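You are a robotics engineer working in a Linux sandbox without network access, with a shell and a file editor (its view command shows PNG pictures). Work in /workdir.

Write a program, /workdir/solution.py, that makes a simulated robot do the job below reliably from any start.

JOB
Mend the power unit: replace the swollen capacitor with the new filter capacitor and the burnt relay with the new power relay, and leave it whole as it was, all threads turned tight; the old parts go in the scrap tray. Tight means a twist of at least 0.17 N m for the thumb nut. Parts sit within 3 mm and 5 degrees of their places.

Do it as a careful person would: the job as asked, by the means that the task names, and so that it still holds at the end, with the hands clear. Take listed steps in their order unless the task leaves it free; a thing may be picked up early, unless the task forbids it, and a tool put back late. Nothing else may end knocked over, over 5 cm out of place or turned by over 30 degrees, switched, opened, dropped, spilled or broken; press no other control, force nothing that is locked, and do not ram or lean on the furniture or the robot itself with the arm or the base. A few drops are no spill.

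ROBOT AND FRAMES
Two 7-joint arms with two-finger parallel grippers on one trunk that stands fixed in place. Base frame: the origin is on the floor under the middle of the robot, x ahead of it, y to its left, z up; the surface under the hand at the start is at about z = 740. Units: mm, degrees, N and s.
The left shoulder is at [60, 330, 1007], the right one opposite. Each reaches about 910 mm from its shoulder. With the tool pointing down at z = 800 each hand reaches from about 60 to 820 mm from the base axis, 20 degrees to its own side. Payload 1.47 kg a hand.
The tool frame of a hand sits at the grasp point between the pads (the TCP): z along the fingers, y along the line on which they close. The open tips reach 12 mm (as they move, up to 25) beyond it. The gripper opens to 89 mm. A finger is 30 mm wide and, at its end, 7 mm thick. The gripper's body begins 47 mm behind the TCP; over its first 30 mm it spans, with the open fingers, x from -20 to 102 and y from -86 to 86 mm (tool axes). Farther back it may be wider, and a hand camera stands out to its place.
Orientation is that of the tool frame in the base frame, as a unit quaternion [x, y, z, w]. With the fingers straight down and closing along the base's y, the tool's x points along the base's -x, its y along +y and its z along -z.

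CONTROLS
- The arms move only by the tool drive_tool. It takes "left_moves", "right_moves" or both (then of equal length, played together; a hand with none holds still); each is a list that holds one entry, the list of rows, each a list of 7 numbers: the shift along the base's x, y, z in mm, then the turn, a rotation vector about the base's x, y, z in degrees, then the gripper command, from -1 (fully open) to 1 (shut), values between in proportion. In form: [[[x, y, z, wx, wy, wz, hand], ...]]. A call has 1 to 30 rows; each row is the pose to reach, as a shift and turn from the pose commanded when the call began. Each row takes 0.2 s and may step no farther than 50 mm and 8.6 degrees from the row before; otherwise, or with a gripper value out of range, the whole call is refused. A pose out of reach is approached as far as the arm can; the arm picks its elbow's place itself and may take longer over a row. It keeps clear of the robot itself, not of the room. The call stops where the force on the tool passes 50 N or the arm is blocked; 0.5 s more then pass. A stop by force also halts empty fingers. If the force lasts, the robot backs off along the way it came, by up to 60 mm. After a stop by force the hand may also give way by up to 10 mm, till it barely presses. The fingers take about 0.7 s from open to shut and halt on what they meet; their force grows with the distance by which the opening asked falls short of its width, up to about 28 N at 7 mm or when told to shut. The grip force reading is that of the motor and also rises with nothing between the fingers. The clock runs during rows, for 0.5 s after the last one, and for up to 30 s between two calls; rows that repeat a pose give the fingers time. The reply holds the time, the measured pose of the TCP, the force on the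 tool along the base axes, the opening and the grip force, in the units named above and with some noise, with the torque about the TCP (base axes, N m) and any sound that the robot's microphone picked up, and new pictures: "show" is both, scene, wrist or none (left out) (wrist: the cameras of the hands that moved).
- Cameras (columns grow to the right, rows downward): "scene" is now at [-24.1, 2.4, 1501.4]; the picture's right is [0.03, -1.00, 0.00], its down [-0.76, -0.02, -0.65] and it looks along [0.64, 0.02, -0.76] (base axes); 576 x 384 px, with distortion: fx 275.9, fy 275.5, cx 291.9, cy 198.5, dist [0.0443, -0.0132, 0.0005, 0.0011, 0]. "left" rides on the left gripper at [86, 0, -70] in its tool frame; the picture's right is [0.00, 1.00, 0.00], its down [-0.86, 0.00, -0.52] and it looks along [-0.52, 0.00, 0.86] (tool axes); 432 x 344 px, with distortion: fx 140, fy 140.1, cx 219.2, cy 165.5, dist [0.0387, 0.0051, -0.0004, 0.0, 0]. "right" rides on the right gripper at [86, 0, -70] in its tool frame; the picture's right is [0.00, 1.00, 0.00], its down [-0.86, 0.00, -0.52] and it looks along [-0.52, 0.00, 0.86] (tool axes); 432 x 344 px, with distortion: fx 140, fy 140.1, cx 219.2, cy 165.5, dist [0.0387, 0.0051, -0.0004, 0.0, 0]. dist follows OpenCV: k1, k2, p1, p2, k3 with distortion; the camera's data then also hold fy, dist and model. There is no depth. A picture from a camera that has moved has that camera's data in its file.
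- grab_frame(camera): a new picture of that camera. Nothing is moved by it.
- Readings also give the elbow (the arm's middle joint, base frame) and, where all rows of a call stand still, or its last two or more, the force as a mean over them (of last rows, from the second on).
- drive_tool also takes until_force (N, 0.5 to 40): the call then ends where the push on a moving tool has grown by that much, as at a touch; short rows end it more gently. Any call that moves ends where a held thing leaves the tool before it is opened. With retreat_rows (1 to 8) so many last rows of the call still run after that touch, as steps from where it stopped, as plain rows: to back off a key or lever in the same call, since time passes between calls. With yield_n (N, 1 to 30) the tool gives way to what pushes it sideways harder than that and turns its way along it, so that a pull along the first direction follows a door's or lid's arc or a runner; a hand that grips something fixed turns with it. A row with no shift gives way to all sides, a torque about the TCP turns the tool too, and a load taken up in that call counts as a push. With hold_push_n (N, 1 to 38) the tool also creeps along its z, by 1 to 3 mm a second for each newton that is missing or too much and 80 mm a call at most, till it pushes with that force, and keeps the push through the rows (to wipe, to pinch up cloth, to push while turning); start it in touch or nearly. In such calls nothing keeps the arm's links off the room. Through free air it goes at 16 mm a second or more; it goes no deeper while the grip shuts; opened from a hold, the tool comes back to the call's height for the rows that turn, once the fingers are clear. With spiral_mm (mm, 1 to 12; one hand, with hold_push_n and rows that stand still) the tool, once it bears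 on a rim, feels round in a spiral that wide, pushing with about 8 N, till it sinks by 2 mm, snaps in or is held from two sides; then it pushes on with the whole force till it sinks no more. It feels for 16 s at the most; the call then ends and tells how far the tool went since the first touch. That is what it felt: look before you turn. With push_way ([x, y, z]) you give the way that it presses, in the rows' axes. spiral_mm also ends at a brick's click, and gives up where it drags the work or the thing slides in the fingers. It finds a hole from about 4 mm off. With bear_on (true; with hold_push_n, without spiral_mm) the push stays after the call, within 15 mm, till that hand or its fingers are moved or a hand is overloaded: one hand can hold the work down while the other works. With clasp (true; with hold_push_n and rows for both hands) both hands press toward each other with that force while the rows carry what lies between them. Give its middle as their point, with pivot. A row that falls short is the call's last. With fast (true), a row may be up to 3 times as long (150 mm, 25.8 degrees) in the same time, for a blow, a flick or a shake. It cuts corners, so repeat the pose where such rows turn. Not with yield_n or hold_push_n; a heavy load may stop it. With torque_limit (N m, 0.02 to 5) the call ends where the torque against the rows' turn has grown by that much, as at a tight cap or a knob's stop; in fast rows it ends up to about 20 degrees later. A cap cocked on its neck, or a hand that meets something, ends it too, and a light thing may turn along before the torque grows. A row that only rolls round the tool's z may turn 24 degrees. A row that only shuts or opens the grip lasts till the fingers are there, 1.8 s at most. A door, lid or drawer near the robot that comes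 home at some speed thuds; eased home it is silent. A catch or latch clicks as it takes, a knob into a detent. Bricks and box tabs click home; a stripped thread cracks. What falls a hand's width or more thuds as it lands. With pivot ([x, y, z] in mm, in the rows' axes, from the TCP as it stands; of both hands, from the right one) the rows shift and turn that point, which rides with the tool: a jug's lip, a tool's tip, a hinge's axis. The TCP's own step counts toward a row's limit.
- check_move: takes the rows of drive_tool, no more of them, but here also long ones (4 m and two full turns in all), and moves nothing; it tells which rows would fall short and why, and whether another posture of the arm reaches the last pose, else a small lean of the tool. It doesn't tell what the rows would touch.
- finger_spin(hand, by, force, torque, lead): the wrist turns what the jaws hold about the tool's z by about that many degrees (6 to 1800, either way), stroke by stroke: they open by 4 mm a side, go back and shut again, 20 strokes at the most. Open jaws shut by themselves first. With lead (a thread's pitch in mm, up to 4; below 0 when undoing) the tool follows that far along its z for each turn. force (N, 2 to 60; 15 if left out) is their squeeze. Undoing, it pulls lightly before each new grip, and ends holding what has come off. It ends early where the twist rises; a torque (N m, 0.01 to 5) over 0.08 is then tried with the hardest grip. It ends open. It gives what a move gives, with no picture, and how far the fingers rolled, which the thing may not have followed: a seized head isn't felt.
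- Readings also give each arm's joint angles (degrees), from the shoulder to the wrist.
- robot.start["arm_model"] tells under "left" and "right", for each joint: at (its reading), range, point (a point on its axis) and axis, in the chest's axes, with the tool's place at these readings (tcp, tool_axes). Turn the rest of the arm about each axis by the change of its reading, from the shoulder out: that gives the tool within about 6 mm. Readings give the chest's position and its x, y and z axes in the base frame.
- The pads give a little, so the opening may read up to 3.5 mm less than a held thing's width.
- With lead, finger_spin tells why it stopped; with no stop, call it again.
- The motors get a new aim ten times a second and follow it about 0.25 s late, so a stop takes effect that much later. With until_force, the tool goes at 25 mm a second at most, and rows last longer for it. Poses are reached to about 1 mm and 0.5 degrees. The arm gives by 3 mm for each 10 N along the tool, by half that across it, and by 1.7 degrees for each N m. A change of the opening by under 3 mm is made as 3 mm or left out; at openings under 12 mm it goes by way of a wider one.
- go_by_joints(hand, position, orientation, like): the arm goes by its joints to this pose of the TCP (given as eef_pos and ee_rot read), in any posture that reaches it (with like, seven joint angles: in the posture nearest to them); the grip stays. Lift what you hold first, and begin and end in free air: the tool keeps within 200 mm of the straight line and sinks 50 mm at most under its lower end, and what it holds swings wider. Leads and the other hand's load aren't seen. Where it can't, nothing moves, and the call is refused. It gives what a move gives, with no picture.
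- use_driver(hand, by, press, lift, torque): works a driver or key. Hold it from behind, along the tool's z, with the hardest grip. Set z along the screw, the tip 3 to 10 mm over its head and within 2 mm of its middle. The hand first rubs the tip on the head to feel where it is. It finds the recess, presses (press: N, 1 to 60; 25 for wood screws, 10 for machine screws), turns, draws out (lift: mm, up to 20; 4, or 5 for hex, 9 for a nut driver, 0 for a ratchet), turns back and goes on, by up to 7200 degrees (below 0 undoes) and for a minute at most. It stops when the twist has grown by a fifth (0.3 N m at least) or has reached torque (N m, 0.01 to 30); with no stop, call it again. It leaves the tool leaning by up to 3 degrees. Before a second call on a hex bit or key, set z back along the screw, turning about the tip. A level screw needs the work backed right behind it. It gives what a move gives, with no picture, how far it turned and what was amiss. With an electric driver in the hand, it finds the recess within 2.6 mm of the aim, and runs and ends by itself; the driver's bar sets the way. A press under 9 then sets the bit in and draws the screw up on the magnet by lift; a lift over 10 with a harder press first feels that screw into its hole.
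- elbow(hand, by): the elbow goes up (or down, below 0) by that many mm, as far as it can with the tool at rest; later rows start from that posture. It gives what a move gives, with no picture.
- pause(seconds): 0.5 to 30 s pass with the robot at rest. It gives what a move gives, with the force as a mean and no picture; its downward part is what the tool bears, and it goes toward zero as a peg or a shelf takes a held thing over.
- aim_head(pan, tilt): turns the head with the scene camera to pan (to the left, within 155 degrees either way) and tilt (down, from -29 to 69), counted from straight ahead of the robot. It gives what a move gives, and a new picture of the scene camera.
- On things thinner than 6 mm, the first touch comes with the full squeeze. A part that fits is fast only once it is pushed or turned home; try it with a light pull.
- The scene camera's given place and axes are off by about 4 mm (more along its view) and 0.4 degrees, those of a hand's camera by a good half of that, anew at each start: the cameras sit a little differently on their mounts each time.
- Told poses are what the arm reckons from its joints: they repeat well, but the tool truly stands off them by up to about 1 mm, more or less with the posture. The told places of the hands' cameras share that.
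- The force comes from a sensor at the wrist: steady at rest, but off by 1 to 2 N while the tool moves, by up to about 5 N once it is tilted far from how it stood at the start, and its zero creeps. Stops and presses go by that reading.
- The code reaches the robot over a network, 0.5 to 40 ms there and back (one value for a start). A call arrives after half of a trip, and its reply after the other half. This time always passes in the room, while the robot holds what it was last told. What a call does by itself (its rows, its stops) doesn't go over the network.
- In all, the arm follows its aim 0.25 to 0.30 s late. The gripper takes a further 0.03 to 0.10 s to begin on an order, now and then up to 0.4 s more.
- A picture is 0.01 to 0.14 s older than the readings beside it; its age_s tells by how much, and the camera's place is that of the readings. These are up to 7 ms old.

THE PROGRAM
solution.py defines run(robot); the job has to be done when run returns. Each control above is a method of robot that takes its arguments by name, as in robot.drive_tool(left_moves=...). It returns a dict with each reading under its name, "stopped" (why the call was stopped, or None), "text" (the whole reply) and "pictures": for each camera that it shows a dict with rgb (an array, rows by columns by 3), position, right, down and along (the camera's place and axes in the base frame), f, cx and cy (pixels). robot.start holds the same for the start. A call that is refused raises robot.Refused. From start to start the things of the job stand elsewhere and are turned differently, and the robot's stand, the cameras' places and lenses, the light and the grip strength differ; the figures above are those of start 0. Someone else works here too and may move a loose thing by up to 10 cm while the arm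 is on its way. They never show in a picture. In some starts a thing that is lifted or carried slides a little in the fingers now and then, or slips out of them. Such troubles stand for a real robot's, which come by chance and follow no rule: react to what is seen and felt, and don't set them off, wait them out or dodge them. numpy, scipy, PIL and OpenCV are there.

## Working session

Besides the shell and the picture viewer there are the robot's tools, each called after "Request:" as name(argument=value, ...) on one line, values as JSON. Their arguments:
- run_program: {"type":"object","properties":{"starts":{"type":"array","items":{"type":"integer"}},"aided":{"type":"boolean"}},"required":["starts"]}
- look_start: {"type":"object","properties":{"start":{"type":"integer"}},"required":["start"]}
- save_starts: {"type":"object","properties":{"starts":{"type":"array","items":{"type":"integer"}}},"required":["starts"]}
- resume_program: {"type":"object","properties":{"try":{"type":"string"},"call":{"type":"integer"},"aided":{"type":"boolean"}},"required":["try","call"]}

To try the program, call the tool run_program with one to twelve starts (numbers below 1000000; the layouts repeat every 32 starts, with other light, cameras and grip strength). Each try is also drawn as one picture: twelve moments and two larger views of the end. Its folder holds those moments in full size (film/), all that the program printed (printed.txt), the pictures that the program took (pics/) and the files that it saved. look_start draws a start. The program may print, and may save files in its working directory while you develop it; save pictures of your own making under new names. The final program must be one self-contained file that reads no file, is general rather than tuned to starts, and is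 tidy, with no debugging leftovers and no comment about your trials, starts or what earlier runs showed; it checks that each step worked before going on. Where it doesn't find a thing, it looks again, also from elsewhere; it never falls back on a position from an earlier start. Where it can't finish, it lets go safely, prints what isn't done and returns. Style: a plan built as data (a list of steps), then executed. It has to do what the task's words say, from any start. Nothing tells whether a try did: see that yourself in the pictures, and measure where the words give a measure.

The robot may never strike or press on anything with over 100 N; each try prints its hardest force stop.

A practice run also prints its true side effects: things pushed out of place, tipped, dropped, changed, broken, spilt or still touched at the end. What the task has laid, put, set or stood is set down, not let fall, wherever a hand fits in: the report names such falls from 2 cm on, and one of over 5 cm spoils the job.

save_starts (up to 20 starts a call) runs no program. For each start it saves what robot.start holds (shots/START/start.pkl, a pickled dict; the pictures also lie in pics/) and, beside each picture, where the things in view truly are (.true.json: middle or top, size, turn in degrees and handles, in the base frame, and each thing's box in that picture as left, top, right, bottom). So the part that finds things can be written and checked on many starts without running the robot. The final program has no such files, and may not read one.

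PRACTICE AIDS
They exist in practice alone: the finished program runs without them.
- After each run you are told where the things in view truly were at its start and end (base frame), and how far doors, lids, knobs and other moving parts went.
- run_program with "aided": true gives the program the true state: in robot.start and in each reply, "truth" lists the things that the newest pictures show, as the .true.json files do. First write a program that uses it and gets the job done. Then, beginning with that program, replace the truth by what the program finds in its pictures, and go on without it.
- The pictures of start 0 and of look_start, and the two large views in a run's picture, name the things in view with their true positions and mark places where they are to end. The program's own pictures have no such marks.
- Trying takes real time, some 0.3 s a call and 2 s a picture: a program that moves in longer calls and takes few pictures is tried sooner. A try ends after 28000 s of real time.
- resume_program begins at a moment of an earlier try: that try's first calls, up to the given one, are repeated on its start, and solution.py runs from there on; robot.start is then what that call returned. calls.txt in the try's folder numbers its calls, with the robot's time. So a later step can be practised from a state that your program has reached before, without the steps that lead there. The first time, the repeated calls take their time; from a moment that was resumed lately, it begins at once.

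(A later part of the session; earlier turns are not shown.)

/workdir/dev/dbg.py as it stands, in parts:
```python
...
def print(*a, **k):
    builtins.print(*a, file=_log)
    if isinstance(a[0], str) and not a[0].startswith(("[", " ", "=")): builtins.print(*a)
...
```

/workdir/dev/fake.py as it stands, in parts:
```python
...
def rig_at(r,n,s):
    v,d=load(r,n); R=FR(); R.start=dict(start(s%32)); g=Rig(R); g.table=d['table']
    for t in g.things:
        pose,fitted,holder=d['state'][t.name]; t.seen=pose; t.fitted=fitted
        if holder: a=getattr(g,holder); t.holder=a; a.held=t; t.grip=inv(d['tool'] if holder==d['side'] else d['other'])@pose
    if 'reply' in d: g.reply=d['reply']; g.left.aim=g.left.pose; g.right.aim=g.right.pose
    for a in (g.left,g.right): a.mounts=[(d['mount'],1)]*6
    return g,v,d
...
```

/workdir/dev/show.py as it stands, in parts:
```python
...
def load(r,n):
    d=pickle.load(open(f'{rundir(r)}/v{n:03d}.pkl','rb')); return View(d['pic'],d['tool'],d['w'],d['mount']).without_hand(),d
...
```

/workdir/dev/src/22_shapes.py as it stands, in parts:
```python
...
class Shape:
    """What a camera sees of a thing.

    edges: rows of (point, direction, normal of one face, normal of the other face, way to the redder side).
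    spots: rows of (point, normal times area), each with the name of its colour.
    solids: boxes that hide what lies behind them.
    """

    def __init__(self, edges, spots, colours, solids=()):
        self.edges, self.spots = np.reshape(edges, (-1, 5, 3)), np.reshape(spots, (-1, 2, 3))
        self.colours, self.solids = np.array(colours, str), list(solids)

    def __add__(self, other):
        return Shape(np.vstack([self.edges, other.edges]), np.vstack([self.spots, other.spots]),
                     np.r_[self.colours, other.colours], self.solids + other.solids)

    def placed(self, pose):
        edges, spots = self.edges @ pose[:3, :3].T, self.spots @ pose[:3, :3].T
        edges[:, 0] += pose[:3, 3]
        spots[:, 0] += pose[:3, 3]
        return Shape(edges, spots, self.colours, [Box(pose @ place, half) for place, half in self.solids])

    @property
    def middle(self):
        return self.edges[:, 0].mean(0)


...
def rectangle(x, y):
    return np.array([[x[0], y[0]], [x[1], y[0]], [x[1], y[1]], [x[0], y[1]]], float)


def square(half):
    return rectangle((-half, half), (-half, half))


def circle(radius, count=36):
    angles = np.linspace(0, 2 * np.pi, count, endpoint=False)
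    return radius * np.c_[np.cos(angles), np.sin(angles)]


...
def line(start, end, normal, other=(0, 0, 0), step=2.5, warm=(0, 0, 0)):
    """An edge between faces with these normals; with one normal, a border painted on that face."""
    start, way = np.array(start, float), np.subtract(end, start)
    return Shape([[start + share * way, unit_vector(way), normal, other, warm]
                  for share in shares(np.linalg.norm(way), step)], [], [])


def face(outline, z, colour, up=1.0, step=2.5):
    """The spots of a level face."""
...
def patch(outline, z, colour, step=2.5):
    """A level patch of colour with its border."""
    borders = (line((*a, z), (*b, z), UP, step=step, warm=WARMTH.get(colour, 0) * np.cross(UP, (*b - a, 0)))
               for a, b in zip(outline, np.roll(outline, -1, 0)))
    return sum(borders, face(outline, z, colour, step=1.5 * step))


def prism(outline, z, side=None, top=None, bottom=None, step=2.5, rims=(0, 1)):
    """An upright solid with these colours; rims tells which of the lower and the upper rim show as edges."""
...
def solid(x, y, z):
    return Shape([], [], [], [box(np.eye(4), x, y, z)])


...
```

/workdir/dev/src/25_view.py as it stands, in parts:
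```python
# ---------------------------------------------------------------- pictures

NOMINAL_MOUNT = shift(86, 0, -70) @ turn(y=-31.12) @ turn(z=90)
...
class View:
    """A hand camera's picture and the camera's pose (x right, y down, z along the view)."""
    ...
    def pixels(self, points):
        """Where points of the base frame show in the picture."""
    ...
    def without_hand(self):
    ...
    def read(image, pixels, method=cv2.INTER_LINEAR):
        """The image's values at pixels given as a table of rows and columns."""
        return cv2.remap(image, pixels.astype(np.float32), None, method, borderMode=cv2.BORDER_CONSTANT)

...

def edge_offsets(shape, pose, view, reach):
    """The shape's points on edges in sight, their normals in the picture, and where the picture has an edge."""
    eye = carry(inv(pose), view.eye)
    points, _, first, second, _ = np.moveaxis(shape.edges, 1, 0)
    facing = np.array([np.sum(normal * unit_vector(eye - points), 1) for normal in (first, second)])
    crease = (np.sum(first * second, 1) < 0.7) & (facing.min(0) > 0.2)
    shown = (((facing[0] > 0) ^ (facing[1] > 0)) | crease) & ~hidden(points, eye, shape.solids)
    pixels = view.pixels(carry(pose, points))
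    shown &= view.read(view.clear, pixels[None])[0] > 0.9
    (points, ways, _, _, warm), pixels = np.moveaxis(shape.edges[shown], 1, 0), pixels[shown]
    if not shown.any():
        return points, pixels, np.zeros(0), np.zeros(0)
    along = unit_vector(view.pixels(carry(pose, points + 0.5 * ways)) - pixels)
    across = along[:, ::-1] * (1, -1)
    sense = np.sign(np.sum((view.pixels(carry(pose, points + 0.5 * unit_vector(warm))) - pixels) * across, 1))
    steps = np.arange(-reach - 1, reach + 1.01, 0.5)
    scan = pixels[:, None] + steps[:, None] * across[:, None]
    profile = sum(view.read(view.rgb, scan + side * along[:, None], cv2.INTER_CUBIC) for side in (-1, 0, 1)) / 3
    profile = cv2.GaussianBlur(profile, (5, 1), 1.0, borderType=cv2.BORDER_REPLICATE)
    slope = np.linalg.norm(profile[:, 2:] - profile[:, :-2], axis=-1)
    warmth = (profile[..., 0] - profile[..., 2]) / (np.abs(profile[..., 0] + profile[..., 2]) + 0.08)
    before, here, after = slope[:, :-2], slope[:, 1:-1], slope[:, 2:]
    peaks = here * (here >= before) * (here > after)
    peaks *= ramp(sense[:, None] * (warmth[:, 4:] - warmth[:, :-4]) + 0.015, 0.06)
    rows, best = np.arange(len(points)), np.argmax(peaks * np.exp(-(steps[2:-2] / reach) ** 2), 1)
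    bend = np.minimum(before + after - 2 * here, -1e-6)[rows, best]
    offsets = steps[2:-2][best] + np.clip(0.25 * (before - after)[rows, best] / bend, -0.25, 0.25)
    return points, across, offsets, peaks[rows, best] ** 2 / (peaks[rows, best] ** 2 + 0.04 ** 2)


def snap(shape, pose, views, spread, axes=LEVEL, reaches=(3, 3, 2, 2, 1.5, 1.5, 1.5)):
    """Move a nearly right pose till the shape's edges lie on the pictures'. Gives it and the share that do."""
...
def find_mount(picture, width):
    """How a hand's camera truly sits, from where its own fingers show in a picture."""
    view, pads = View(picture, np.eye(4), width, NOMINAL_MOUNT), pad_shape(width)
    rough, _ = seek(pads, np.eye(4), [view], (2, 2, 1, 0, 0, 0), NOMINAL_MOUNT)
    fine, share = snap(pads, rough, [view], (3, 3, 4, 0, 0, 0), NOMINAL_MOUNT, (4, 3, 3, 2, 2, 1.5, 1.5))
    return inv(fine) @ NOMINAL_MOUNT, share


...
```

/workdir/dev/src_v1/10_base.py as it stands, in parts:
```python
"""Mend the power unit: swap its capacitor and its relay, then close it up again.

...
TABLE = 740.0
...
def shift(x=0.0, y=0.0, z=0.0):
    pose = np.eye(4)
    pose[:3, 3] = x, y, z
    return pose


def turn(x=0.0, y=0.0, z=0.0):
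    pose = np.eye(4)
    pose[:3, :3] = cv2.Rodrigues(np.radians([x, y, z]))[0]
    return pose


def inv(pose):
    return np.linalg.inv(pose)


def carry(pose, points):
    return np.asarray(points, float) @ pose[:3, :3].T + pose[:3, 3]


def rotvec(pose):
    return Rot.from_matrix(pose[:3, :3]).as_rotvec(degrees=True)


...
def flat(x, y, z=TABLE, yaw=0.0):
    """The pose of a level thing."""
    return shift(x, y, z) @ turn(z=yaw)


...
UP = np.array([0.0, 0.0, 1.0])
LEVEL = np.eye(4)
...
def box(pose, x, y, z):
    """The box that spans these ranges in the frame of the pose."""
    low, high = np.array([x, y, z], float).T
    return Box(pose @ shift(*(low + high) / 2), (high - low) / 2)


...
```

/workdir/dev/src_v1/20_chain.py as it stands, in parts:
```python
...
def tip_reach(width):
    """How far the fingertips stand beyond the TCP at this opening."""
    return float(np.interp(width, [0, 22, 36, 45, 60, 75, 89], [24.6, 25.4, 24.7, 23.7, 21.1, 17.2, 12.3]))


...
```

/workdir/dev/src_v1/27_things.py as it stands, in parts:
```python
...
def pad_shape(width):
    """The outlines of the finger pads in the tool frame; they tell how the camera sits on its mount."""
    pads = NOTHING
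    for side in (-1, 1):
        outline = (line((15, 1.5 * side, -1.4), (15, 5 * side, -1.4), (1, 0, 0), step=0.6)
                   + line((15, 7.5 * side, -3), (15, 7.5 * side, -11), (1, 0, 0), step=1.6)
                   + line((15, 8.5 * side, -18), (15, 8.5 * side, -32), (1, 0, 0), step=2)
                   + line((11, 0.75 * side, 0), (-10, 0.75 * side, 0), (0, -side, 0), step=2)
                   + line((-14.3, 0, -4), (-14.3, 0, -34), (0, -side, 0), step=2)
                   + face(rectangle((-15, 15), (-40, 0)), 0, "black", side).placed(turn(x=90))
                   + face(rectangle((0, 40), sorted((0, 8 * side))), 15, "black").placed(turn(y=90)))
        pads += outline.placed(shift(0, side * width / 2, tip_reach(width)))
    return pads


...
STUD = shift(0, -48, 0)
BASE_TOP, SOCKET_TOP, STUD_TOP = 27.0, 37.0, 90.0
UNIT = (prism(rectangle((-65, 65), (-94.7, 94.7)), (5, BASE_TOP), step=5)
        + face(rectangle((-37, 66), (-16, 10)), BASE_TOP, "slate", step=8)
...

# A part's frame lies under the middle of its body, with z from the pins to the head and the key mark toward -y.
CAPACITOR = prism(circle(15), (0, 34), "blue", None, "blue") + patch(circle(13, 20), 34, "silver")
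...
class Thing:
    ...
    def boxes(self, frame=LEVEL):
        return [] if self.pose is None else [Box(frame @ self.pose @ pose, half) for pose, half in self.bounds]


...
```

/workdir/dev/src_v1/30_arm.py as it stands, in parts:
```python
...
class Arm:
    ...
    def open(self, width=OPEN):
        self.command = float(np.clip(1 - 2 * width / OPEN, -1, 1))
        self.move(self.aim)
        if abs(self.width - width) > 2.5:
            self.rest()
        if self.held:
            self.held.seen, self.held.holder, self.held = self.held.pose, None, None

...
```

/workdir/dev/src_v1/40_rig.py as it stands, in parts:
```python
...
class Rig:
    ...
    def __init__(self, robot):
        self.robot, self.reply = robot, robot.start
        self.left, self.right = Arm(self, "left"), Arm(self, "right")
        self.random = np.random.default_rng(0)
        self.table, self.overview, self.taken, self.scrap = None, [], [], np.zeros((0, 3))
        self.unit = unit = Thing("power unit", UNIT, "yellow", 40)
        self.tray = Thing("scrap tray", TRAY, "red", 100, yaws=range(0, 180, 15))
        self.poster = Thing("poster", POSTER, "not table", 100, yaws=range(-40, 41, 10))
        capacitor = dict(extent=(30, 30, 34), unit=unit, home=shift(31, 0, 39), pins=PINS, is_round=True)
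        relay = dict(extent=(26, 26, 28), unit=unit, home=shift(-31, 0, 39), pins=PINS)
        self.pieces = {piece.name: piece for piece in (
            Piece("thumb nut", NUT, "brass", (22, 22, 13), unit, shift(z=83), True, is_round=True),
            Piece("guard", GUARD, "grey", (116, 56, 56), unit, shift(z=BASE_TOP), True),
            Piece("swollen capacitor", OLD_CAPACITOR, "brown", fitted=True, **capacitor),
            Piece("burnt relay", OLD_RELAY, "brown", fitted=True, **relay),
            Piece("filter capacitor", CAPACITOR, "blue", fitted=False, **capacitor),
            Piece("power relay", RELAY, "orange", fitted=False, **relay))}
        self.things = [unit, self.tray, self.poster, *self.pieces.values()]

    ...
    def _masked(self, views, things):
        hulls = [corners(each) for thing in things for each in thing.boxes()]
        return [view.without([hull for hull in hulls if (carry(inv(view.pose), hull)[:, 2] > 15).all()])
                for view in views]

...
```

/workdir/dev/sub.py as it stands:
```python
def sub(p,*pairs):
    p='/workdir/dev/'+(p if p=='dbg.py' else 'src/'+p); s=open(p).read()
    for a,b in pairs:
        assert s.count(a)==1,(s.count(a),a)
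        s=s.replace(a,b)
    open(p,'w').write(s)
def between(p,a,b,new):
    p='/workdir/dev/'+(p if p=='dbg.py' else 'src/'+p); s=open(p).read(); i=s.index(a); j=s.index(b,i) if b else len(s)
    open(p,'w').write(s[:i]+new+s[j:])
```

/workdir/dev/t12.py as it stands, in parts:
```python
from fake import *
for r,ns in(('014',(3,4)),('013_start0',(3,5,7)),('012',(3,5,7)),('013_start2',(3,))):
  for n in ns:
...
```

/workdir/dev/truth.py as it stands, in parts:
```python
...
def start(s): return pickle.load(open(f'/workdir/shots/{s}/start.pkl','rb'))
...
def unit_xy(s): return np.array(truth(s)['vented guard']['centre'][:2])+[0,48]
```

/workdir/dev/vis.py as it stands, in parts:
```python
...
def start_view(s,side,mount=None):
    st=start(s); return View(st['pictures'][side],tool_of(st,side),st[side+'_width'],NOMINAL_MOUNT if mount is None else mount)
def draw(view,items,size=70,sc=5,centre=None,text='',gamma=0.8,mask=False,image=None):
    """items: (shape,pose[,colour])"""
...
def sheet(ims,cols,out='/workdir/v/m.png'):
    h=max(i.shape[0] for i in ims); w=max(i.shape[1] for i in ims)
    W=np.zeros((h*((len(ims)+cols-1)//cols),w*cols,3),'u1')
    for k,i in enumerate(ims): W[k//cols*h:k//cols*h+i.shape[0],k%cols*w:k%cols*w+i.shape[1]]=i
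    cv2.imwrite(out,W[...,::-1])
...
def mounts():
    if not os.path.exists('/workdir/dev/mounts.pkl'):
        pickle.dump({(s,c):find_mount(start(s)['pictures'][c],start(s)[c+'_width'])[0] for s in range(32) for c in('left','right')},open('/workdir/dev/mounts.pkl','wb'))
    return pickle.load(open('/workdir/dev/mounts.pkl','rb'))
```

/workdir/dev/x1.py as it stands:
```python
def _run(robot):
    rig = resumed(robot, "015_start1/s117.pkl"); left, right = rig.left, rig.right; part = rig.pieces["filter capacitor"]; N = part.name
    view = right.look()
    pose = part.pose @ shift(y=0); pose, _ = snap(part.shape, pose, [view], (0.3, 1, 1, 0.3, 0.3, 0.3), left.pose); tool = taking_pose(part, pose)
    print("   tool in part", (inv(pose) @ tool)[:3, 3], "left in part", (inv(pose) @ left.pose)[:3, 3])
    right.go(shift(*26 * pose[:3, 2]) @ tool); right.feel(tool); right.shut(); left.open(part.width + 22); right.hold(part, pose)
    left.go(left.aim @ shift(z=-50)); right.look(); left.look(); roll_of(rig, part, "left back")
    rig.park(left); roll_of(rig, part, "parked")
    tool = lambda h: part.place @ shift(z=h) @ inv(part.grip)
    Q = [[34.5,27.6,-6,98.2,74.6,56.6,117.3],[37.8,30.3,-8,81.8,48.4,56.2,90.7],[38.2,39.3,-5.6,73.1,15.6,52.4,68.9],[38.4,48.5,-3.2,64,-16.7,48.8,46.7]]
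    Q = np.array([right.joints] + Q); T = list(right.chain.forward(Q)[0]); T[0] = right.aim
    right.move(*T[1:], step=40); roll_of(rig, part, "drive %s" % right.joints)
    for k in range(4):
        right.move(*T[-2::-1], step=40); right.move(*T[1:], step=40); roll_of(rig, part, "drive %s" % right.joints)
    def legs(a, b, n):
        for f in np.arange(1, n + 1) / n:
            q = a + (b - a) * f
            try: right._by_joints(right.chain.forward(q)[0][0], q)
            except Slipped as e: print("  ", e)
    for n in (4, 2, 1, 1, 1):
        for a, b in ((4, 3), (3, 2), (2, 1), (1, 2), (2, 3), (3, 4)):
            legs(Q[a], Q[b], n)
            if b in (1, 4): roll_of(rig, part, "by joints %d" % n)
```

```bash
cd /workdir/dev; cat > ba.py <<'E'
from fake import *
import scipy.sparse as sp, scipy.sparse.linalg as spl
def rect_lines(name,x,y,z,w,step=2.5):
    o=rectangle(x,y); return {f'{name} {k}':line((*a,z),(*b,z),UP,step=step,warm=w*np.cross(UP,(*b-a,0))) for k,a,b in zip(('-y','+x','+y','-x'),o,np.roll(o,-1,0))}
L={}
o=rectangle((-66,66),(-94.3,94.3))
for k,a,b,n in zip(('-y','+x','+y','-x'),o,np.roll(o,-1,0),((0,-1,0),(1,0,0),(0,1,0),(-1,0,0))):
    n=np.array(n,float); L['top '+k]=line((*a,27),(*b,27),n,UP,5,n+UP); L['low '+k]=line((*a,5),(*b,5),n,-UP,5,n-UP)
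L.update(rect_lines('yellow',(-58.5,-40.5),(10,81),27,1,3)); L.update(rect_lines('label',(-10,10),(21,75),82,0,3))
L.update(rect_lines('rsock',(-45.2,-16.8),(-62.2,-33.8),37,1,2)); L.update(rect_lines('csock',(18.5,43.5),(-63.5,-32.5),37,1,2))
solids=(solid((-66,66),(-94.3,94.3),(5,27))+solid((-15,15),(17,80),(27,82))+solid((-33,33),(28,68),(35,74))+solid((-3,3),(-51,-45),(27,90))).solids
views=[]
M=mounts()
for s in range(32):
    for c in ('left','right'):
        U=flat(*unit_xy(s)); views.append((start_view(s,c,M[s,c]).without_hand(),U,(s,c),None,[box(STUD,(-59,59),(-29,29),(26,84))]))
for r,s,ns in (('012_start0',0,range(1,20)),('013_start0',0,range(8,17)),('013_start2',2,range(1,5)),('015_start1',1,range(1,21)),('016_start1',1,range(36,45)),('018_start1',1,range(35,41))):
    for n in ns:
        try: g,v,d=rig_at(r,n,s)
        except Exception as e: print(r,n,e); continue
        u=d['truth']['power unit']; U=flat(*u['centre'][:2],TABLE,u['yaw']+90)
        if r[:3]=='012' and n>10: continue
        g.unit.seen=U; v=g._masked([v],[t for t in g.things if t.holder])[0]
        ex=[b for t in g.things if t is not g.unit for b in t.boxes(inv(U))]
        views.append((v,U,(s,d['side']),None if u['yaw']==-90 else (r[:3] if s==0 else 1),ex))
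idx={};pri=[]
def var(key,sig):
    if key not in idx: idx[key]=len(pri); pri.extend(sig)
    return list(range(idx[key],idx[key]+len(sig)))
X=np.zeros(2000)
for it,reach in enumerate((3,2,1.5,1.5,1.5)):
    R,C,V,B,W,T=[],[],[],[],[],[]
    for vi,(v,U,cam,ph,ex) in enumerate(views):
        ic=var(('c',cam),[.4,.4,.8,.25,.25,.25]); iv=var(('v',vi),[.5]*3); iu=var(('u',ph),[.01]*3 if ph is None else [.6,.6,.5]); ib=var('bias',[.3])
        def pose(x):
            P=U@shift(x[9],x[10],0)@turn(z=x[11]); P=shift(*x[6:9])@P
            K=v.pose@shift(z=120); return K@shift(*x[:3])@turn(*x[3:6])@inv(K)@P
        x=X[ic+iv+iu]; P=pose(x); Ps=[pose(x+.01*e) for e in np.eye(12)]
        for name,sh in L.items():
            il=var(('l',name),[1.5,.05 if name[:3] in('top','yel') else 1.5]); lat=np.cross(sh.edges[0,1],UP)
            s2=sh.placed(shift(*lat*X[il[0]]+UP*X[il[1]])); s2.solids=(solids if name[:3] not in('top','low','lab') else solids[1:] if name[:3]!='lab' else [])+ex
            pts,ac,off,tr=edge_offsets(s2,P,v,reach)
            if len(pts)<3: continue
            p0=v.pixels(carry(P,pts)); J=[np.sum((v.pixels(carry(Q,pts))-p0)*ac,1)/.01 for Q in Ps]+[np.sum((v.pixels(carry(P,pts+.01*e))-p0)*ac,1)/.01 for e in(lat,UP)]
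            lum=lambda k:v.read(v.rgb,(p0+(off+k)[:,None]*ac)[None])[0].mean(1); dark=np.sign(lum(-1.5)-lum(1.5)); J.append(dark)
            off=off-dark*X[ib[0]]; w=tr/(1+(off/(.35*reach))**2)**2/.35**2/max(1,len(pts)/4)
            for k in range(len(pts)):
                R+=[len(B)]*15; C+=ic+iv+iu+il+ib; V+=[j[k] for j in J]; B.append(off[k]); W.append(w[k]); T.append(name)
    n=len(pri); A=sp.csr_matrix((V,(R,C)),shape=(len(B),n)); W=np.array(W); B=np.array(B); Pm=1/np.array(pri)**2
    H=(A.T@sp.diags(W)@A).toarray()+np.diag(Pm); X[:n]+=np.linalg.solve(H,A.T@(W*B)-Pm*X[:n])
sd=np.sqrt(np.diag(np.linalg.inv(H))); T=np.array(T)
for name,sh in L.items():
    i=idx['l',name]; lat=np.cross(sh.edges[0,1],UP); p=sh.edges[0,0]+lat*X[i]+UP*X[i+1]; k=int(abs(lat[1])>.5)
    print('%-10s %7.2f +-%.2f  z %6.2f +-%.2f n %d good %.2f'%(name,p[k],sd[i],p[2],sd[i+1],(T==name).sum(),np.mean(np.abs(B[T==name])<.5)))
print('bias',X[idx['bias']]); print({k:X[i:i+3].round(2) for k,i in idx.items() if k[0]=='u'})
A=np.array([X[i:i+6] for k,i in idx.items() if k[0]=='c']); print(A.mean(0),A.std(0))
for k in ((1,'left'),(1,'right'),(0,'left'),(0,'right')): print(k,X[idx['c',k]:][:6])
print(np.array([X[idx['v',i]:][:3] for i in range(64,len(views))]).std(0))
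E
time python3 ba.py
```

```text
top -y      -94.53 +-0.15  z  26.99 +-0.05 n 1353 good 0.82
low -y      -95.57 +-0.23  z   4.43 +-0.44 n 1092 good 0.97
top +x       66.52 +-0.19  z  27.00 +-0.05 n 1296 good 0.79
low +x       64.12 +-0.23  z   5.72 +-1.39 n 675 good 0.71
top +y       94.13 +-0.16  z  27.03 +-0.05 n 1045 good 0.80
low +y       96.10 +-0.22  z   4.61 +-0.29 n 1022 good 0.98
top -x      -66.60 +-0.16  z  26.96 +-0.05 n 3212 good 0.49
low -x      -66.84 +-0.18  z   3.00 +-0.23 n 3336 good 0.96
yellow -y    11.05 +-0.14  z  26.98 +-0.05 n 549 good 1.00
yellow +x   -39.92 +-0.16  z  27.07 +-0.05 n 2069 good 0.91
yellow +y    80.96 +-0.15  z  26.94 +-0.04 n 526 good 1.00
yellow -x   -57.96 +-0.16  z  26.98 +-0.05 n 2199 good 0.94
label -y     22.10 +-0.15  z  80.75 +-0.09 n 537 good 0.99
label +x     10.26 +-0.19  z  81.22 +-0.13 n 1464 good 0.56
label +y     75.93 +-0.15  z  80.44 +-0.10 n 639 good 0.99
label -x     -9.11 +-0.19  z  80.74 +-0.16 n 1493 good 0.74
rsock -y    -61.81 +-0.17  z  38.26 +-0.17 n 186 good 0.80
rsock +x    -17.27 +-0.21  z  38.25 +-0.36 n 72 good 0.49
rsock +y    -35.10 +-0.48  z  37.25 +-0.71 n 70 good 0.57
rsock -x    -43.79 +-0.20  z  37.20 +-0.31 n 201 good 0.95
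csock -y    -62.64 +-0.16  z  36.70 +-0.13 n 293 good 0.87
csock +x     43.23 +-0.19  z  36.48 +-0.15 n 508 good 1.00
csock +y    -32.92 +-0.15  z  36.89 +-0.11 n 299 good 1.00
csock -x     19.31 +-0.19  z  36.38 +-0.16 n 306 good 0.84
bias 0.23108688397075525
{('u', None): array([0., 0., 0.]), ('u', '012'): array([-0.07, -0.3 ,  0.16]), ('u', '013'): array([ 0.01, -0.02,  0.1 ]), ('u', 1): array([ 0.12, -0.59, -0.38])}
[ 0.01 -0.03  0.05  0.06  0.01 -0.03] [0.07 0.09 0.16 0.16 0.12 0.12]
(1, 'left') [-0.16 -0.21 -0.16  0.31  0.07 -0.44]
(1, 'right') [0.28 0.09 0.28 0.34 0.03 0.03]
(0, 'left') [ 0.22 -0.22 -0.16  0.17  0.12  0.08]
(0, 'right') [-0.09  0.28  0.    0.06  0.13 -0.23]
[0.2  0.24 0.23]
real	0m18.692s
user	0m17.689s
sys	0m1.076s
```

```bash
cd /workdir/dev; sed -i 's/dark=np.sign(lum(-1.5)-lum(1.5))/dark=(lum(-1.5)-lum(1.5))\/(lum(-1.5)+lum(1.5))/; s/var(.bias.,\[.3\])/var("bias",[1.])/' ba.py; python3 ba.py | cut -c1-100
```

```text
top -y      -94.62 +-0.15  z  26.98 +-0.05 n 1354 good 0.84
low -y      -95.65 +-0.23  z   4.35 +-0.44 n 1091 good 0.97
top +x       66.57 +-0.19  z  27.00 +-0.05 n 1295 good 0.81
low +x       64.39 +-0.23  z   5.72 +-1.39 n 675 good 0.75
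top +y       94.14 +-0.16  z  27.02 +-0.05 n 1050 good 0.77
low +y       95.99 +-0.21  z   4.46 +-0.29 n 1022 good 0.98
top -x      -66.64 +-0.16  z  26.94 +-0.05 n 3211 good 0.50
low -x      -66.75 +-0.18  z   2.38 +-0.24 n 3336 good 0.96
yellow -y    11.03 +-0.14  z  26.99 +-0.05 n 549 good 0.99
yellow +x   -39.94 +-0.16  z  27.07 +-0.05 n 2069 good 0.92
yellow +y    81.03 +-0.15  z  26.96 +-0.04 n 526 good 0.99
yellow -x   -58.03 +-0.16  z  26.98 +-0.05 n 2202 good 0.95
label -y     22.22 +-0.15  z  80.82 +-0.09 n 538 good 0.99
label +x     10.09 +-0.19  z  81.50 +-0.13 n 1466 good 0.59
label +y     75.80 +-0.15  z  80.62 +-0.10 n 638 good 1.00
label -x    -10.11 +-0.20  z  82.51 +-0.16 n 1482 good 0.75
rsock -y    -61.99 +-0.17  z  38.11 +-0.17 n 196 good 0.78
rsock +x    -16.93 +-0.22  z  38.25 +-0.35 n 74 good 0.53
rsock +y    -34.59 +-0.34  z  37.34 +-0.55 n 75 good 0.47
rsock -x    -44.01 +-0.20  z  37.18 +-0.32 n 201 good 0.94
csock -y    -62.59 +-0.16  z  36.77 +-0.13 n 292 good 0.85
csock +x     43.11 +-0.19  z  36.46 +-0.15 n 508 good 0.99
csock +y    -33.20 +-0.16  z  37.06 +-0.11 n 298 good 0.99
csock -x     19.53 +-0.19  z  36.43 +-0.16 n 306 good 0.83
bias 0.7702990658909616
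{('u', None): array([ 0.,  0., -0.]), ('u', '012'): array([-0.08, -0.22,  0.12]), ('u', '013'): arra
[ 0.01 -0.03  0.05  0.06  0.01 -0.03] [0.06 0.1  0.17 0.16 0.12 0.12]
(1, 'left') [-0.06 -0.18  0.02  0.34  0.03 -0.48]
(1, 'right') [0.26 0.22 0.58 0.34 0.02 0.03]
(0, 'left') [ 0.1  -0.22 -0.15  0.18  0.14  0.08]
(0, 'right') [ 0.02  0.3   0.15  0.07  0.12 -0.23]
[0.21 0.23 0.23]
```

```bash
cd /workdir/dev; python3 - <<'E'
from sub import *
sub('25_view.py',
('''    return points, across, offsets, peaks[rows, best]''','''    one, other = np.maximum([profile[rows, best].sum(1), profile[rows, best + 4].sum(1)], 0.01)
    offsets -= GLARE * (one - other) / (one + other)
    return points, across, offsets, peaks[rows, best]'''),
('''def edge_offsets(''','''# Blur spreads the bright side of an edge into the dark one, by up to so many pixels.
GLARE = 0.8


def edge_offsets('''))
between('27_things.py','UNIT = (','# A part\'s frame','''SOCKETS = (patch(square(13.8), SOCKET_TOP, "cream", 1.5).placed(STUD @ shift(x=-31))
           + patch(rectangle((-11.9, 11.9), (-14.8, 14.8)), SOCKET_TOP, "cream", 1.5).placed(STUD @ shift(x=31)))
UNIT = (prism(rectangle((-66.7, 66.7), (-94.7, 94.7)), (3, BASE_TOP), "slate", step=4).edges_only()
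        + face(rectangle((-37, 66), (-16, 10)), BASE_TOP, "slate", step=8)
        + face(rectangle((-66, -38), (-16, 7)), BASE_TOP, "slate", step=8)
        + face(rectangle((40, 66), (10, 94)), BASE_TOP, "slate", step=8)
        + face(rectangle((-66, 66), (-94, -79)), BASE_TOP, "slate", step=8)
        + face(rectangle((-66, 66), (84, 94)), BASE_TOP, "slate", step=8)
        + patch(rectangle((-58, -40), (11, 81)), BASE_TOP, "yellow", 4)
        + patch(rectangle((-10, 10), (22, 76)), 81, None, 5)
        + face(rectangle((-30, -17), (31, 65)), 74, "brass", step=5) + SOCKETS.edges_only()
        + solid((-67, 67), (-95, 95), (3, BASE_TOP)) + solid((-15, 15), (17, 80), (BASE_TOP, 81))
        + solid((-33, 33), (28, 68), (BASE_TOP + 8, 74)) + solid((-3, 3), (-3, 3), (BASE_TOP, STUD_TOP)).placed(STUD))

''')
sub('27_things.py',('27.0, 37.0, 90.0','27.0, 36.8, 90.0'))
sub('22_shapes.py',('''    @property
    def middle(self):
        return self.edges[:, 0]''','''    def edges_only(self):
        return Shape(self.edges, [], [])

    @property
    def middle(self):
        return self.edges[:, 0]'''))
E
cat > t13.py <<'E'
from show import *
M=mounts(); D=[]; SH_=[]
lines={'tip':lambda s:line((15,1.5*s,-1.4),(15,5*s,-1.4),(1,0,0),step=.6),'out1':lambda s:line((15,7.5*s,-3),(15,7.5*s,-11),(1,0,0),step=1.6),'out2':lambda s:line((15,8.5*s,-18),(15,8.5*s,-32),(1,0,0),step=2),
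'in':lambda s:line((11,.75*s,0),(-10,.75*s,0),(0,-s,0),step=2),'back':lambda s:line((-14.3,0,-4),(-14.3,0,-34),(0,-s,0),step=2)}
dirs={'tip':lambda s:(0,0,1),'out1':lambda s:(0,s,0),'out2':lambda s:(0,s,0),'in':lambda s:(0,s,0),'back':lambda s:(1,0,0)}
R={k:[] for k in lines}
for (s,c),m in M.items():
    st=start(s); w=st[c+'_width']; v=View(st['pictures'][c],np.eye(4),w,m)
    f,sh=find_mount(st['pictures'][c],w); D.append((inv(m)@f)[:3,3]); SH_.append(sh)
    for k in lines:
        for sd in(-1,1):
            S=lines[k](sd).placed(shift(0,sd*w/2,tip_reach(w))); p,a,o,t=edge_offsets(S,LEVEL,v,1.5)
            if len(p): J=np.sum((v.pixels(p+.01*np.array(dirs[k](sd)))-v.pixels(p))*a,1)/.01; R[k]+=list((o/J)[t>.5])
print(np.mean(D,0),np.std(D,0),np.abs(D).max(0),np.min(SH_),np.mean(SH_)); print({k:(round(np.median(r),2),round(np.std(r),2)) for k,r in R.items()})
E
python3 t13.py
```

```text
[ 0.08  0.25 -0.08] [0.25 0.46 1.01] [1.92 3.24 5.93] 0.47778676199012027 0.7815815160189908
{'tip': (np.float64(0.44), np.float64(0.39)), 'out1': (np.float64(0.35), np.float64(0.21)), 'out2': (np.float64(0.31), np.float64(0.21)), 'in': (np.float64(-0.31), np.float64(0.27)), 'back': (np.float64(-0.61), np.float64(0.56))}
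```

```bash
cd /workdir/dev; python3 - <<'E'
from sub import *
sub('27_things.py',('line((15, 1.5 * side, -1.4), (15, 5 * side, -1.4)','line((15, 1.5 * side, -1), (15, 5 * side, -1)'),
('line((15, 7.5 * side, -3), (15, 7.5 * side, -11)','line((15, 7.85 * side, -3), (15, 7.85 * side, -11)'),
('line((15, 8.5 * side, -18), (15, 8.5 * side, -32)','line((15, 8.8 * side, -18), (15, 8.8 * side, -32)'),
('line((11, 0.75 * side, 0), (-10, 0.75 * side, 0)','line((11, 0.45 * side, 0), (-10, 0.45 * side, 0)'),
('line((-14.3, 0, -4), (-14.3, 0, -34)','line((-14.9, 0, -4), (-14.9, 0, -34)'))
E
python3 t13.py; python3 - <<'E'
from show import *
ims=[]
for r,n in (('015_start1',10),('015_start1',11),('016_start1',31),('016_start1',32),('016_start1',34),('016_start1',37),('018_start1',37),('018_start1',40)):
    v,d=load(r,n); ims.append(draw(v,[],70,400/70,centre=(218,210),text=f'{r} {n}',mask=False,gamma=0.6))
sheet(ims,4)
E
```

```text
[ 0.04 -0.01  0.12] [0.23 0.07 0.64] [1.84 0.23 5.15] 0.6182716017112483 0.8389951264056287
{'tip': (np.float64(0.44), np.float64(0.39)), 'out1': (np.float64(0.35), np.float64(0.21)), 'out2': (np.float64(0.31), np.float64(0.21)), 'in': (np.float64(-0.31), np.float64(0.27)), 'back': (np.float64(-0.61), np.float64(0.56))}
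```

View /workdir/v/m.png

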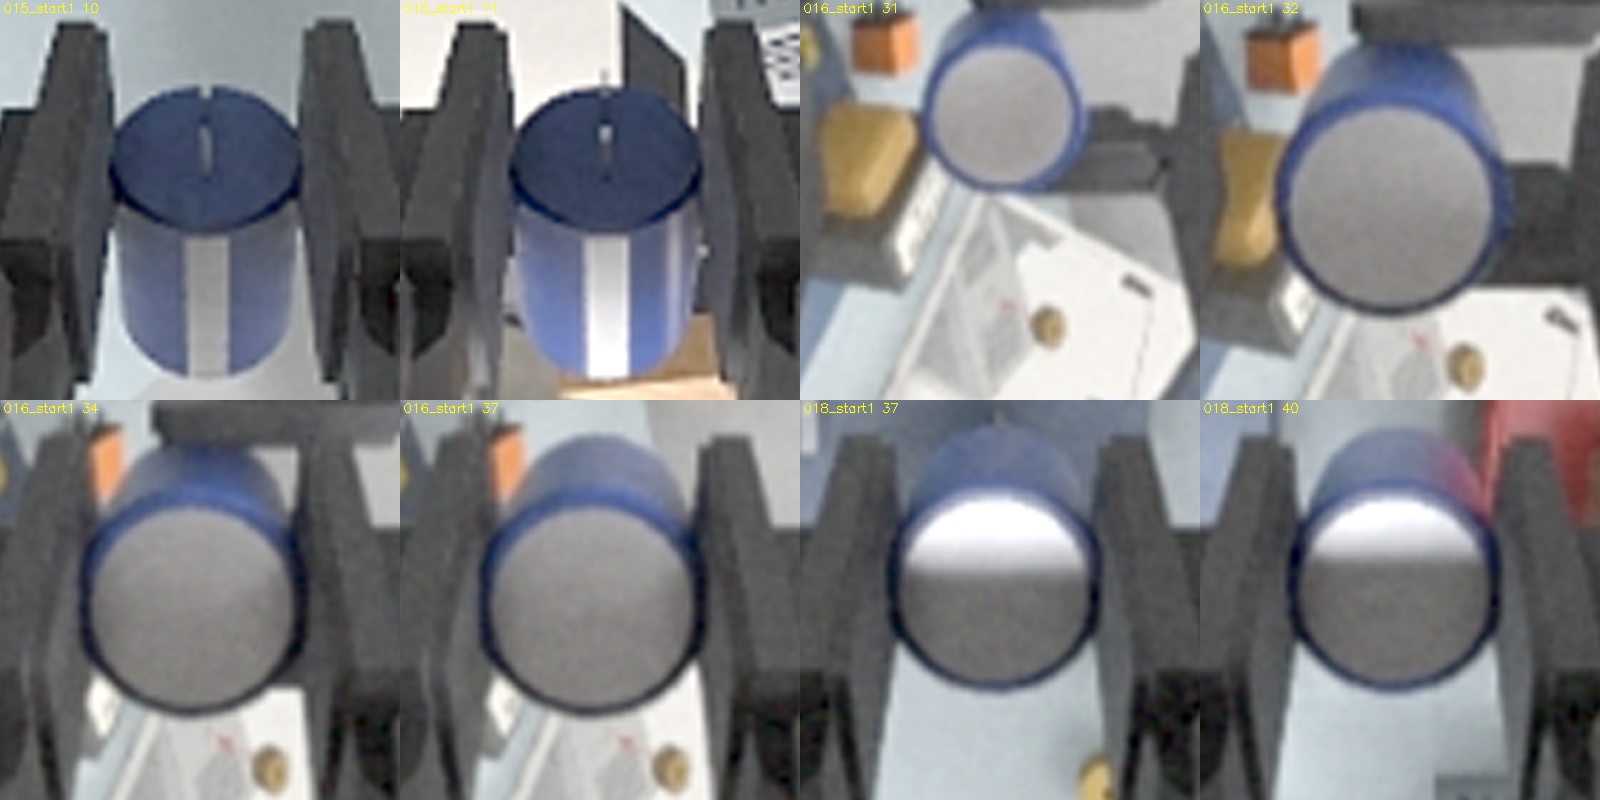

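```bash
cd /workdir/dev; cat > t14.py <<'E'
from fake import *
def cap(r,ins,rd,zd=34): return prism(circle(r),(ins,34-ins),"blue",None,"blue")+patch(circle(rd,24),zd,"silver")
V={}
for r,ns in (('015_start1',(11,12)),('016_start1',(31,32,33,34,35,36,37,38,39))):
    for n in ns:
        v,d=load(r,n); other=d['other']; V[r[:3],n]=(v,d)
P0=V['015',11][1]['state']['filter capacitor'][0]
def resid(S,P,v):
    p,a,o,t=edge_offsets(S,P,v,1.5); w=t*(np.abs(o)<1); return np.sqrt(np.sum(w*o*o)/w.sum()), w.sum()/len(w)
for r,ins,rd,zd in ((15,0,13,34),(14.9,1,13,34),(14.9,1,12.6,34),(14.9,1,13.4,34),(14.9,1.5,13,34),(14.9,.6,13,34),(14.9,1,13,34.5),(14.7,1,13,34),(15.1,1,13,34)):
    S=cap(r,ins,rd,zd); out=[]
    for k in (('015',11),('016',31),('016',32),('016',37)):
        v=V[k][0]; P,sh=snap(S,P0@shift(y=-1.5*(k[0]=='016')),[v],(3,3,3,2,2,.01),P0); out.append('%s %s %.2f %.2f'%(carry(inv(P0),carry(P,(0,0,12))).round(1),rotvec(inv(P0)@P)[:2].round(1),resid(S,P,v)[0],sh))
    print(r,ins,rd,zd,' | '.join(out))
print(carry(inv(P0),(529,112.7,899)))
E
python3 t14.py; python3 - <<'E'
from show import *
M=mounts()
for (s,c),m in M.items():
    st=start(s); f,sh=find_mount(st['pictures'][c],st[c+'_width']); d=(inv(m)@f)[:3,3]
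    if np.abs(d).max()>1 or sh<.7: print(s,c,d,sh,(inv(NOMINAL_MOUNT)@f)[:3,3])
E
```

```text
15 0 13 34 [-0.3 -0.5 11. ] [-0.4  0.7] 0.29 0.82 | [-1.3  0.   9.7] [0.7 0.2] 0.39 0.76 | [-0.3 -0.2 11.8] [1.2 1. ] 0.31 0.72 | [-0.9  0.3 10.8] [0.6 0.2] 0.33 0.86
14.9 1 13 34 [-0.2 -1.6  9.1] [0.4 0.8] 0.35 0.83 | [-1.   0.  11.1] [0.7 0. ] 0.35 0.74 | [ 0.1 -0.4 13.6] [1.1 0.5] 0.27 0.60 | [-0.5  0.1 12.3] [ 0.7 -0.8] 0.29 0.76
14.9 1 12.6 34 [-0.2 -1.6  9.1] [0.4 0.8] 0.35 0.83 | [-0.9 -0.  11.4] [0.9 0.5] 0.37 0.83 | [-0.1 -0.3 13. ] [0.9 0.1] 0.38 0.85 | [-0.4  0.1 12.5] [ 0.7 -0.2] 0.32 0.92
14.9 1 13.4 34 [-0.2 -1.6  9.1] [0.4 0.8] 0.35 0.83 | [-1.1  0.  11.1] [ 0.5 -0.4] 0.41 0.66 | [ 0.1 -0.4 13.7] [1.1 0.6] 0.24 0.60 | [-0.7  0.2 11.9] [ 0.7 -1.3] 0.33 0.71
14.9 1.5 13 34 [-0.2 -1.6  8.8] [0.5 0.7] 0.43 0.69 | [-1.  -0.  11.6] [0.6 0. ] 0.35 0.73 | [ 0.1 -0.4 13.9] [ 0.9 -0. ] 0.38 0.66 | [-0.3  0.1 13.1] [ 0.6 -0.7] 0.27 0.79
14.9 0.6 13 34 [-0.2 -1.4  9.6] [0.1 0.8] 0.32 0.79 | [-1.1  0.  10.8] [0.7 0. ] 0.35 0.74 | [-0.  -0.3 13.1] [1.1 0.7] 0.39 0.60 | [-0.7  0.2 11.7] [ 0.6 -0.7] 0.40 0.73
14.9 1 13 34.5 [-0.2 -1.6  9.1] [0.4 0.8] 0.35 0.83 | [-1.   0.  11.2] [0.7 0.1] 0.35 0.73 | [ 0.1 -0.4 13.6] [1.  0.4] 0.37 0.61 | [-0.5  0.1 12.5] [ 0.7 -0.5] 0.26 0.81
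14.7 1 13 34 [-0.3 -1.9  9.1] [0.6 0.7] 0.43 0.77 | [-0.7  0.  12.2] [ 0.6 -0.2] 0.33 0.68 | [ 0.5 -0.4 14.7] [1.1 0.6] 0.24 0.60 | [-0.2  0.1 13. ] [ 0.8 -1.1] 0.26 0.73
15.1 1 13 34 [-0.1 -1.1  9.8] [0.5 0.8] 0.36 0.80 | [-1.4  0.  10. ] [0.7 0.2] 0.42 0.73 | [-0.4 -0.3 12.5] [1.1 0.4] 0.49 0.61 | [-0.9  0.2 11.4] [ 0.5 -0.5] 0.36 0.80
[-0.99 -0.66 12.93]
8 right [-0.02  0.01 -0.09] 0.680862762250526 [ 0.28  2.92 -5.8 ]
11 right [-0.01 -0.08  0.05] 0.6521447010468259 [ 0.37  0.71 -0.6 ]
12 right [ 0.06 -0.01  0.18] 0.6753111356479484 [-0.13  0.72 -5.91]
18 right [ 0.05 -0.03  0.11] 0.6967395511293394 [-0.36  0.9  -3.92]
22 right [-0.02 -0.    0.1 ] 0.6182716017112483 [-0.14 -0.57  0.95]
28 right [1.84 0.02 5.15] 0.6921086860604064 [ 1.41 -1.3   4.34]
30 right [-0.02  0.04 -0.03] 0.622982686602099 [-1.46  0.71 -1.23]
```

```bash
cd /workdir/dev; python3 - <<'E'
s=open('t14.py').read()
s=s.replace('def cap(r,ins,rd,zd=34): return prism(circle(r),(ins,34-ins)','def cap(r,ins,rd,zd=34): return prism(circle(r),(ins,zd)').replace('patch(circle(rd,24),zd,','patch(circle(rd,24),34,')
a=s.index('in ((15,0,13'); b=s.index('):\n    S=cap')
s=s[:a]+'in ((15,0,12.6,33),(15,0,12.3,33),(15,0,12.6,33.5),(15,.5,12.6,33.5),(15,.5,12.4,33),(15,.5,12.7,33),(15,0,12.7,34)'+s[b:]
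exec(s)
ims=[]
for s,c in ((28,'right'),(22,'right')):
  st=start(s); w=st[c+'_width']
  for m in (mounts()[s,c],find_mount(st['pictures'][c],w)[0]):
    v=View(st['pictures'][c],np.eye(4),w,m); ims.append(draw(v,[(pad_shape(w),LEVEL)],(200,70),4,centre=(218,222),text=str(snap(pad_shape(w),LEVEL,[v],(1,1,1,0,0,0),reaches=(1.5,1.5))[1])))
sheet(ims,2)
E
```

```text
15 0 12.6 33 [-0.2 -1.  10.6] [0.  0.8] 0.28 0.80 | [-1.2 -0.  10.8] [1.  0.6] 0.34 0.86 | [-0.4 -0.2 12.3] [1.  0.3] 0.31 0.85 | [-0.7  0.2 11.9] [0.8 0.1] 0.27 0.94
15 0 12.3 33 [-0.2 -1.  10.6] [0.  0.8] 0.28 0.80 | [-1.  -0.1 11.5] [1.1 1. ] 0.30 0.88 | [-0.3 -0.3 12.9] [1.  0.7] 0.20 0.85 | [-0.5  0.1 12.5] [1.  0.5] 0.19 0.92
15 0 12.6 33.5 [-0.2 -0.7 10.8] [-0.2  0.7] 0.30 0.80 | [-1.2 -0.  10.5] [1.  0.6] 0.31 0.86 | [-0.5 -0.2 11.8] [1.  0.3] 0.31 0.84 | [-0.9  0.2 11.2] [ 0.9 -0.1] 0.23 0.92
15 0.5 12.6 33.5 [-0.2 -1.  10.1] [0.  0.8] 0.29 0.80 | [-1.1 -0.  10.5] [1.  0.5] 0.31 0.86 | [-0.4 -0.2 11.9] [0.9 0.2] 0.31 0.85 | [-0.8  0.2 11.3] [ 0.9 -0.2] 0.23 0.92
15 0.5 12.4 33 [-0.2 -1.2  9.9] [0.2 0.8] 0.31 0.80 | [-1.  -0.1 11.3] [1.1 0.8] 0.31 0.87 | [-0.3 -0.3 12.7] [1.  0.5] 0.23 0.85 | [-0.6  0.1 12.2] [0.9 0.2] 0.20 0.92
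15 0.5 12.7 33 [-0.2 -1.2  9.9] [0.2 0.8] 0.31 0.80 | [-1.2 -0.  10.7] [0.9 0.5] 0.37 0.84 | [-0.4 -0.2 12.4] [0.9 0.1] 0.39 0.85 | [-0.7  0.1 12. ] [ 0.7 -0.2] 0.34 0.90
15 0 12.7 34 [-0.3 -0.5 11. ] [-0.4  0.7] 0.29 0.82 | [-1.2  0.  10. ] [1.  0.5] 0.32 0.86 | [-0.4 -0.2 11.8] [1.2 0.7] 0.36 0.79 | [-1.   0.2 10.6] [ 1.  -0.2] 0.25 0.94
[-0.99 -0.66 12.93]
```

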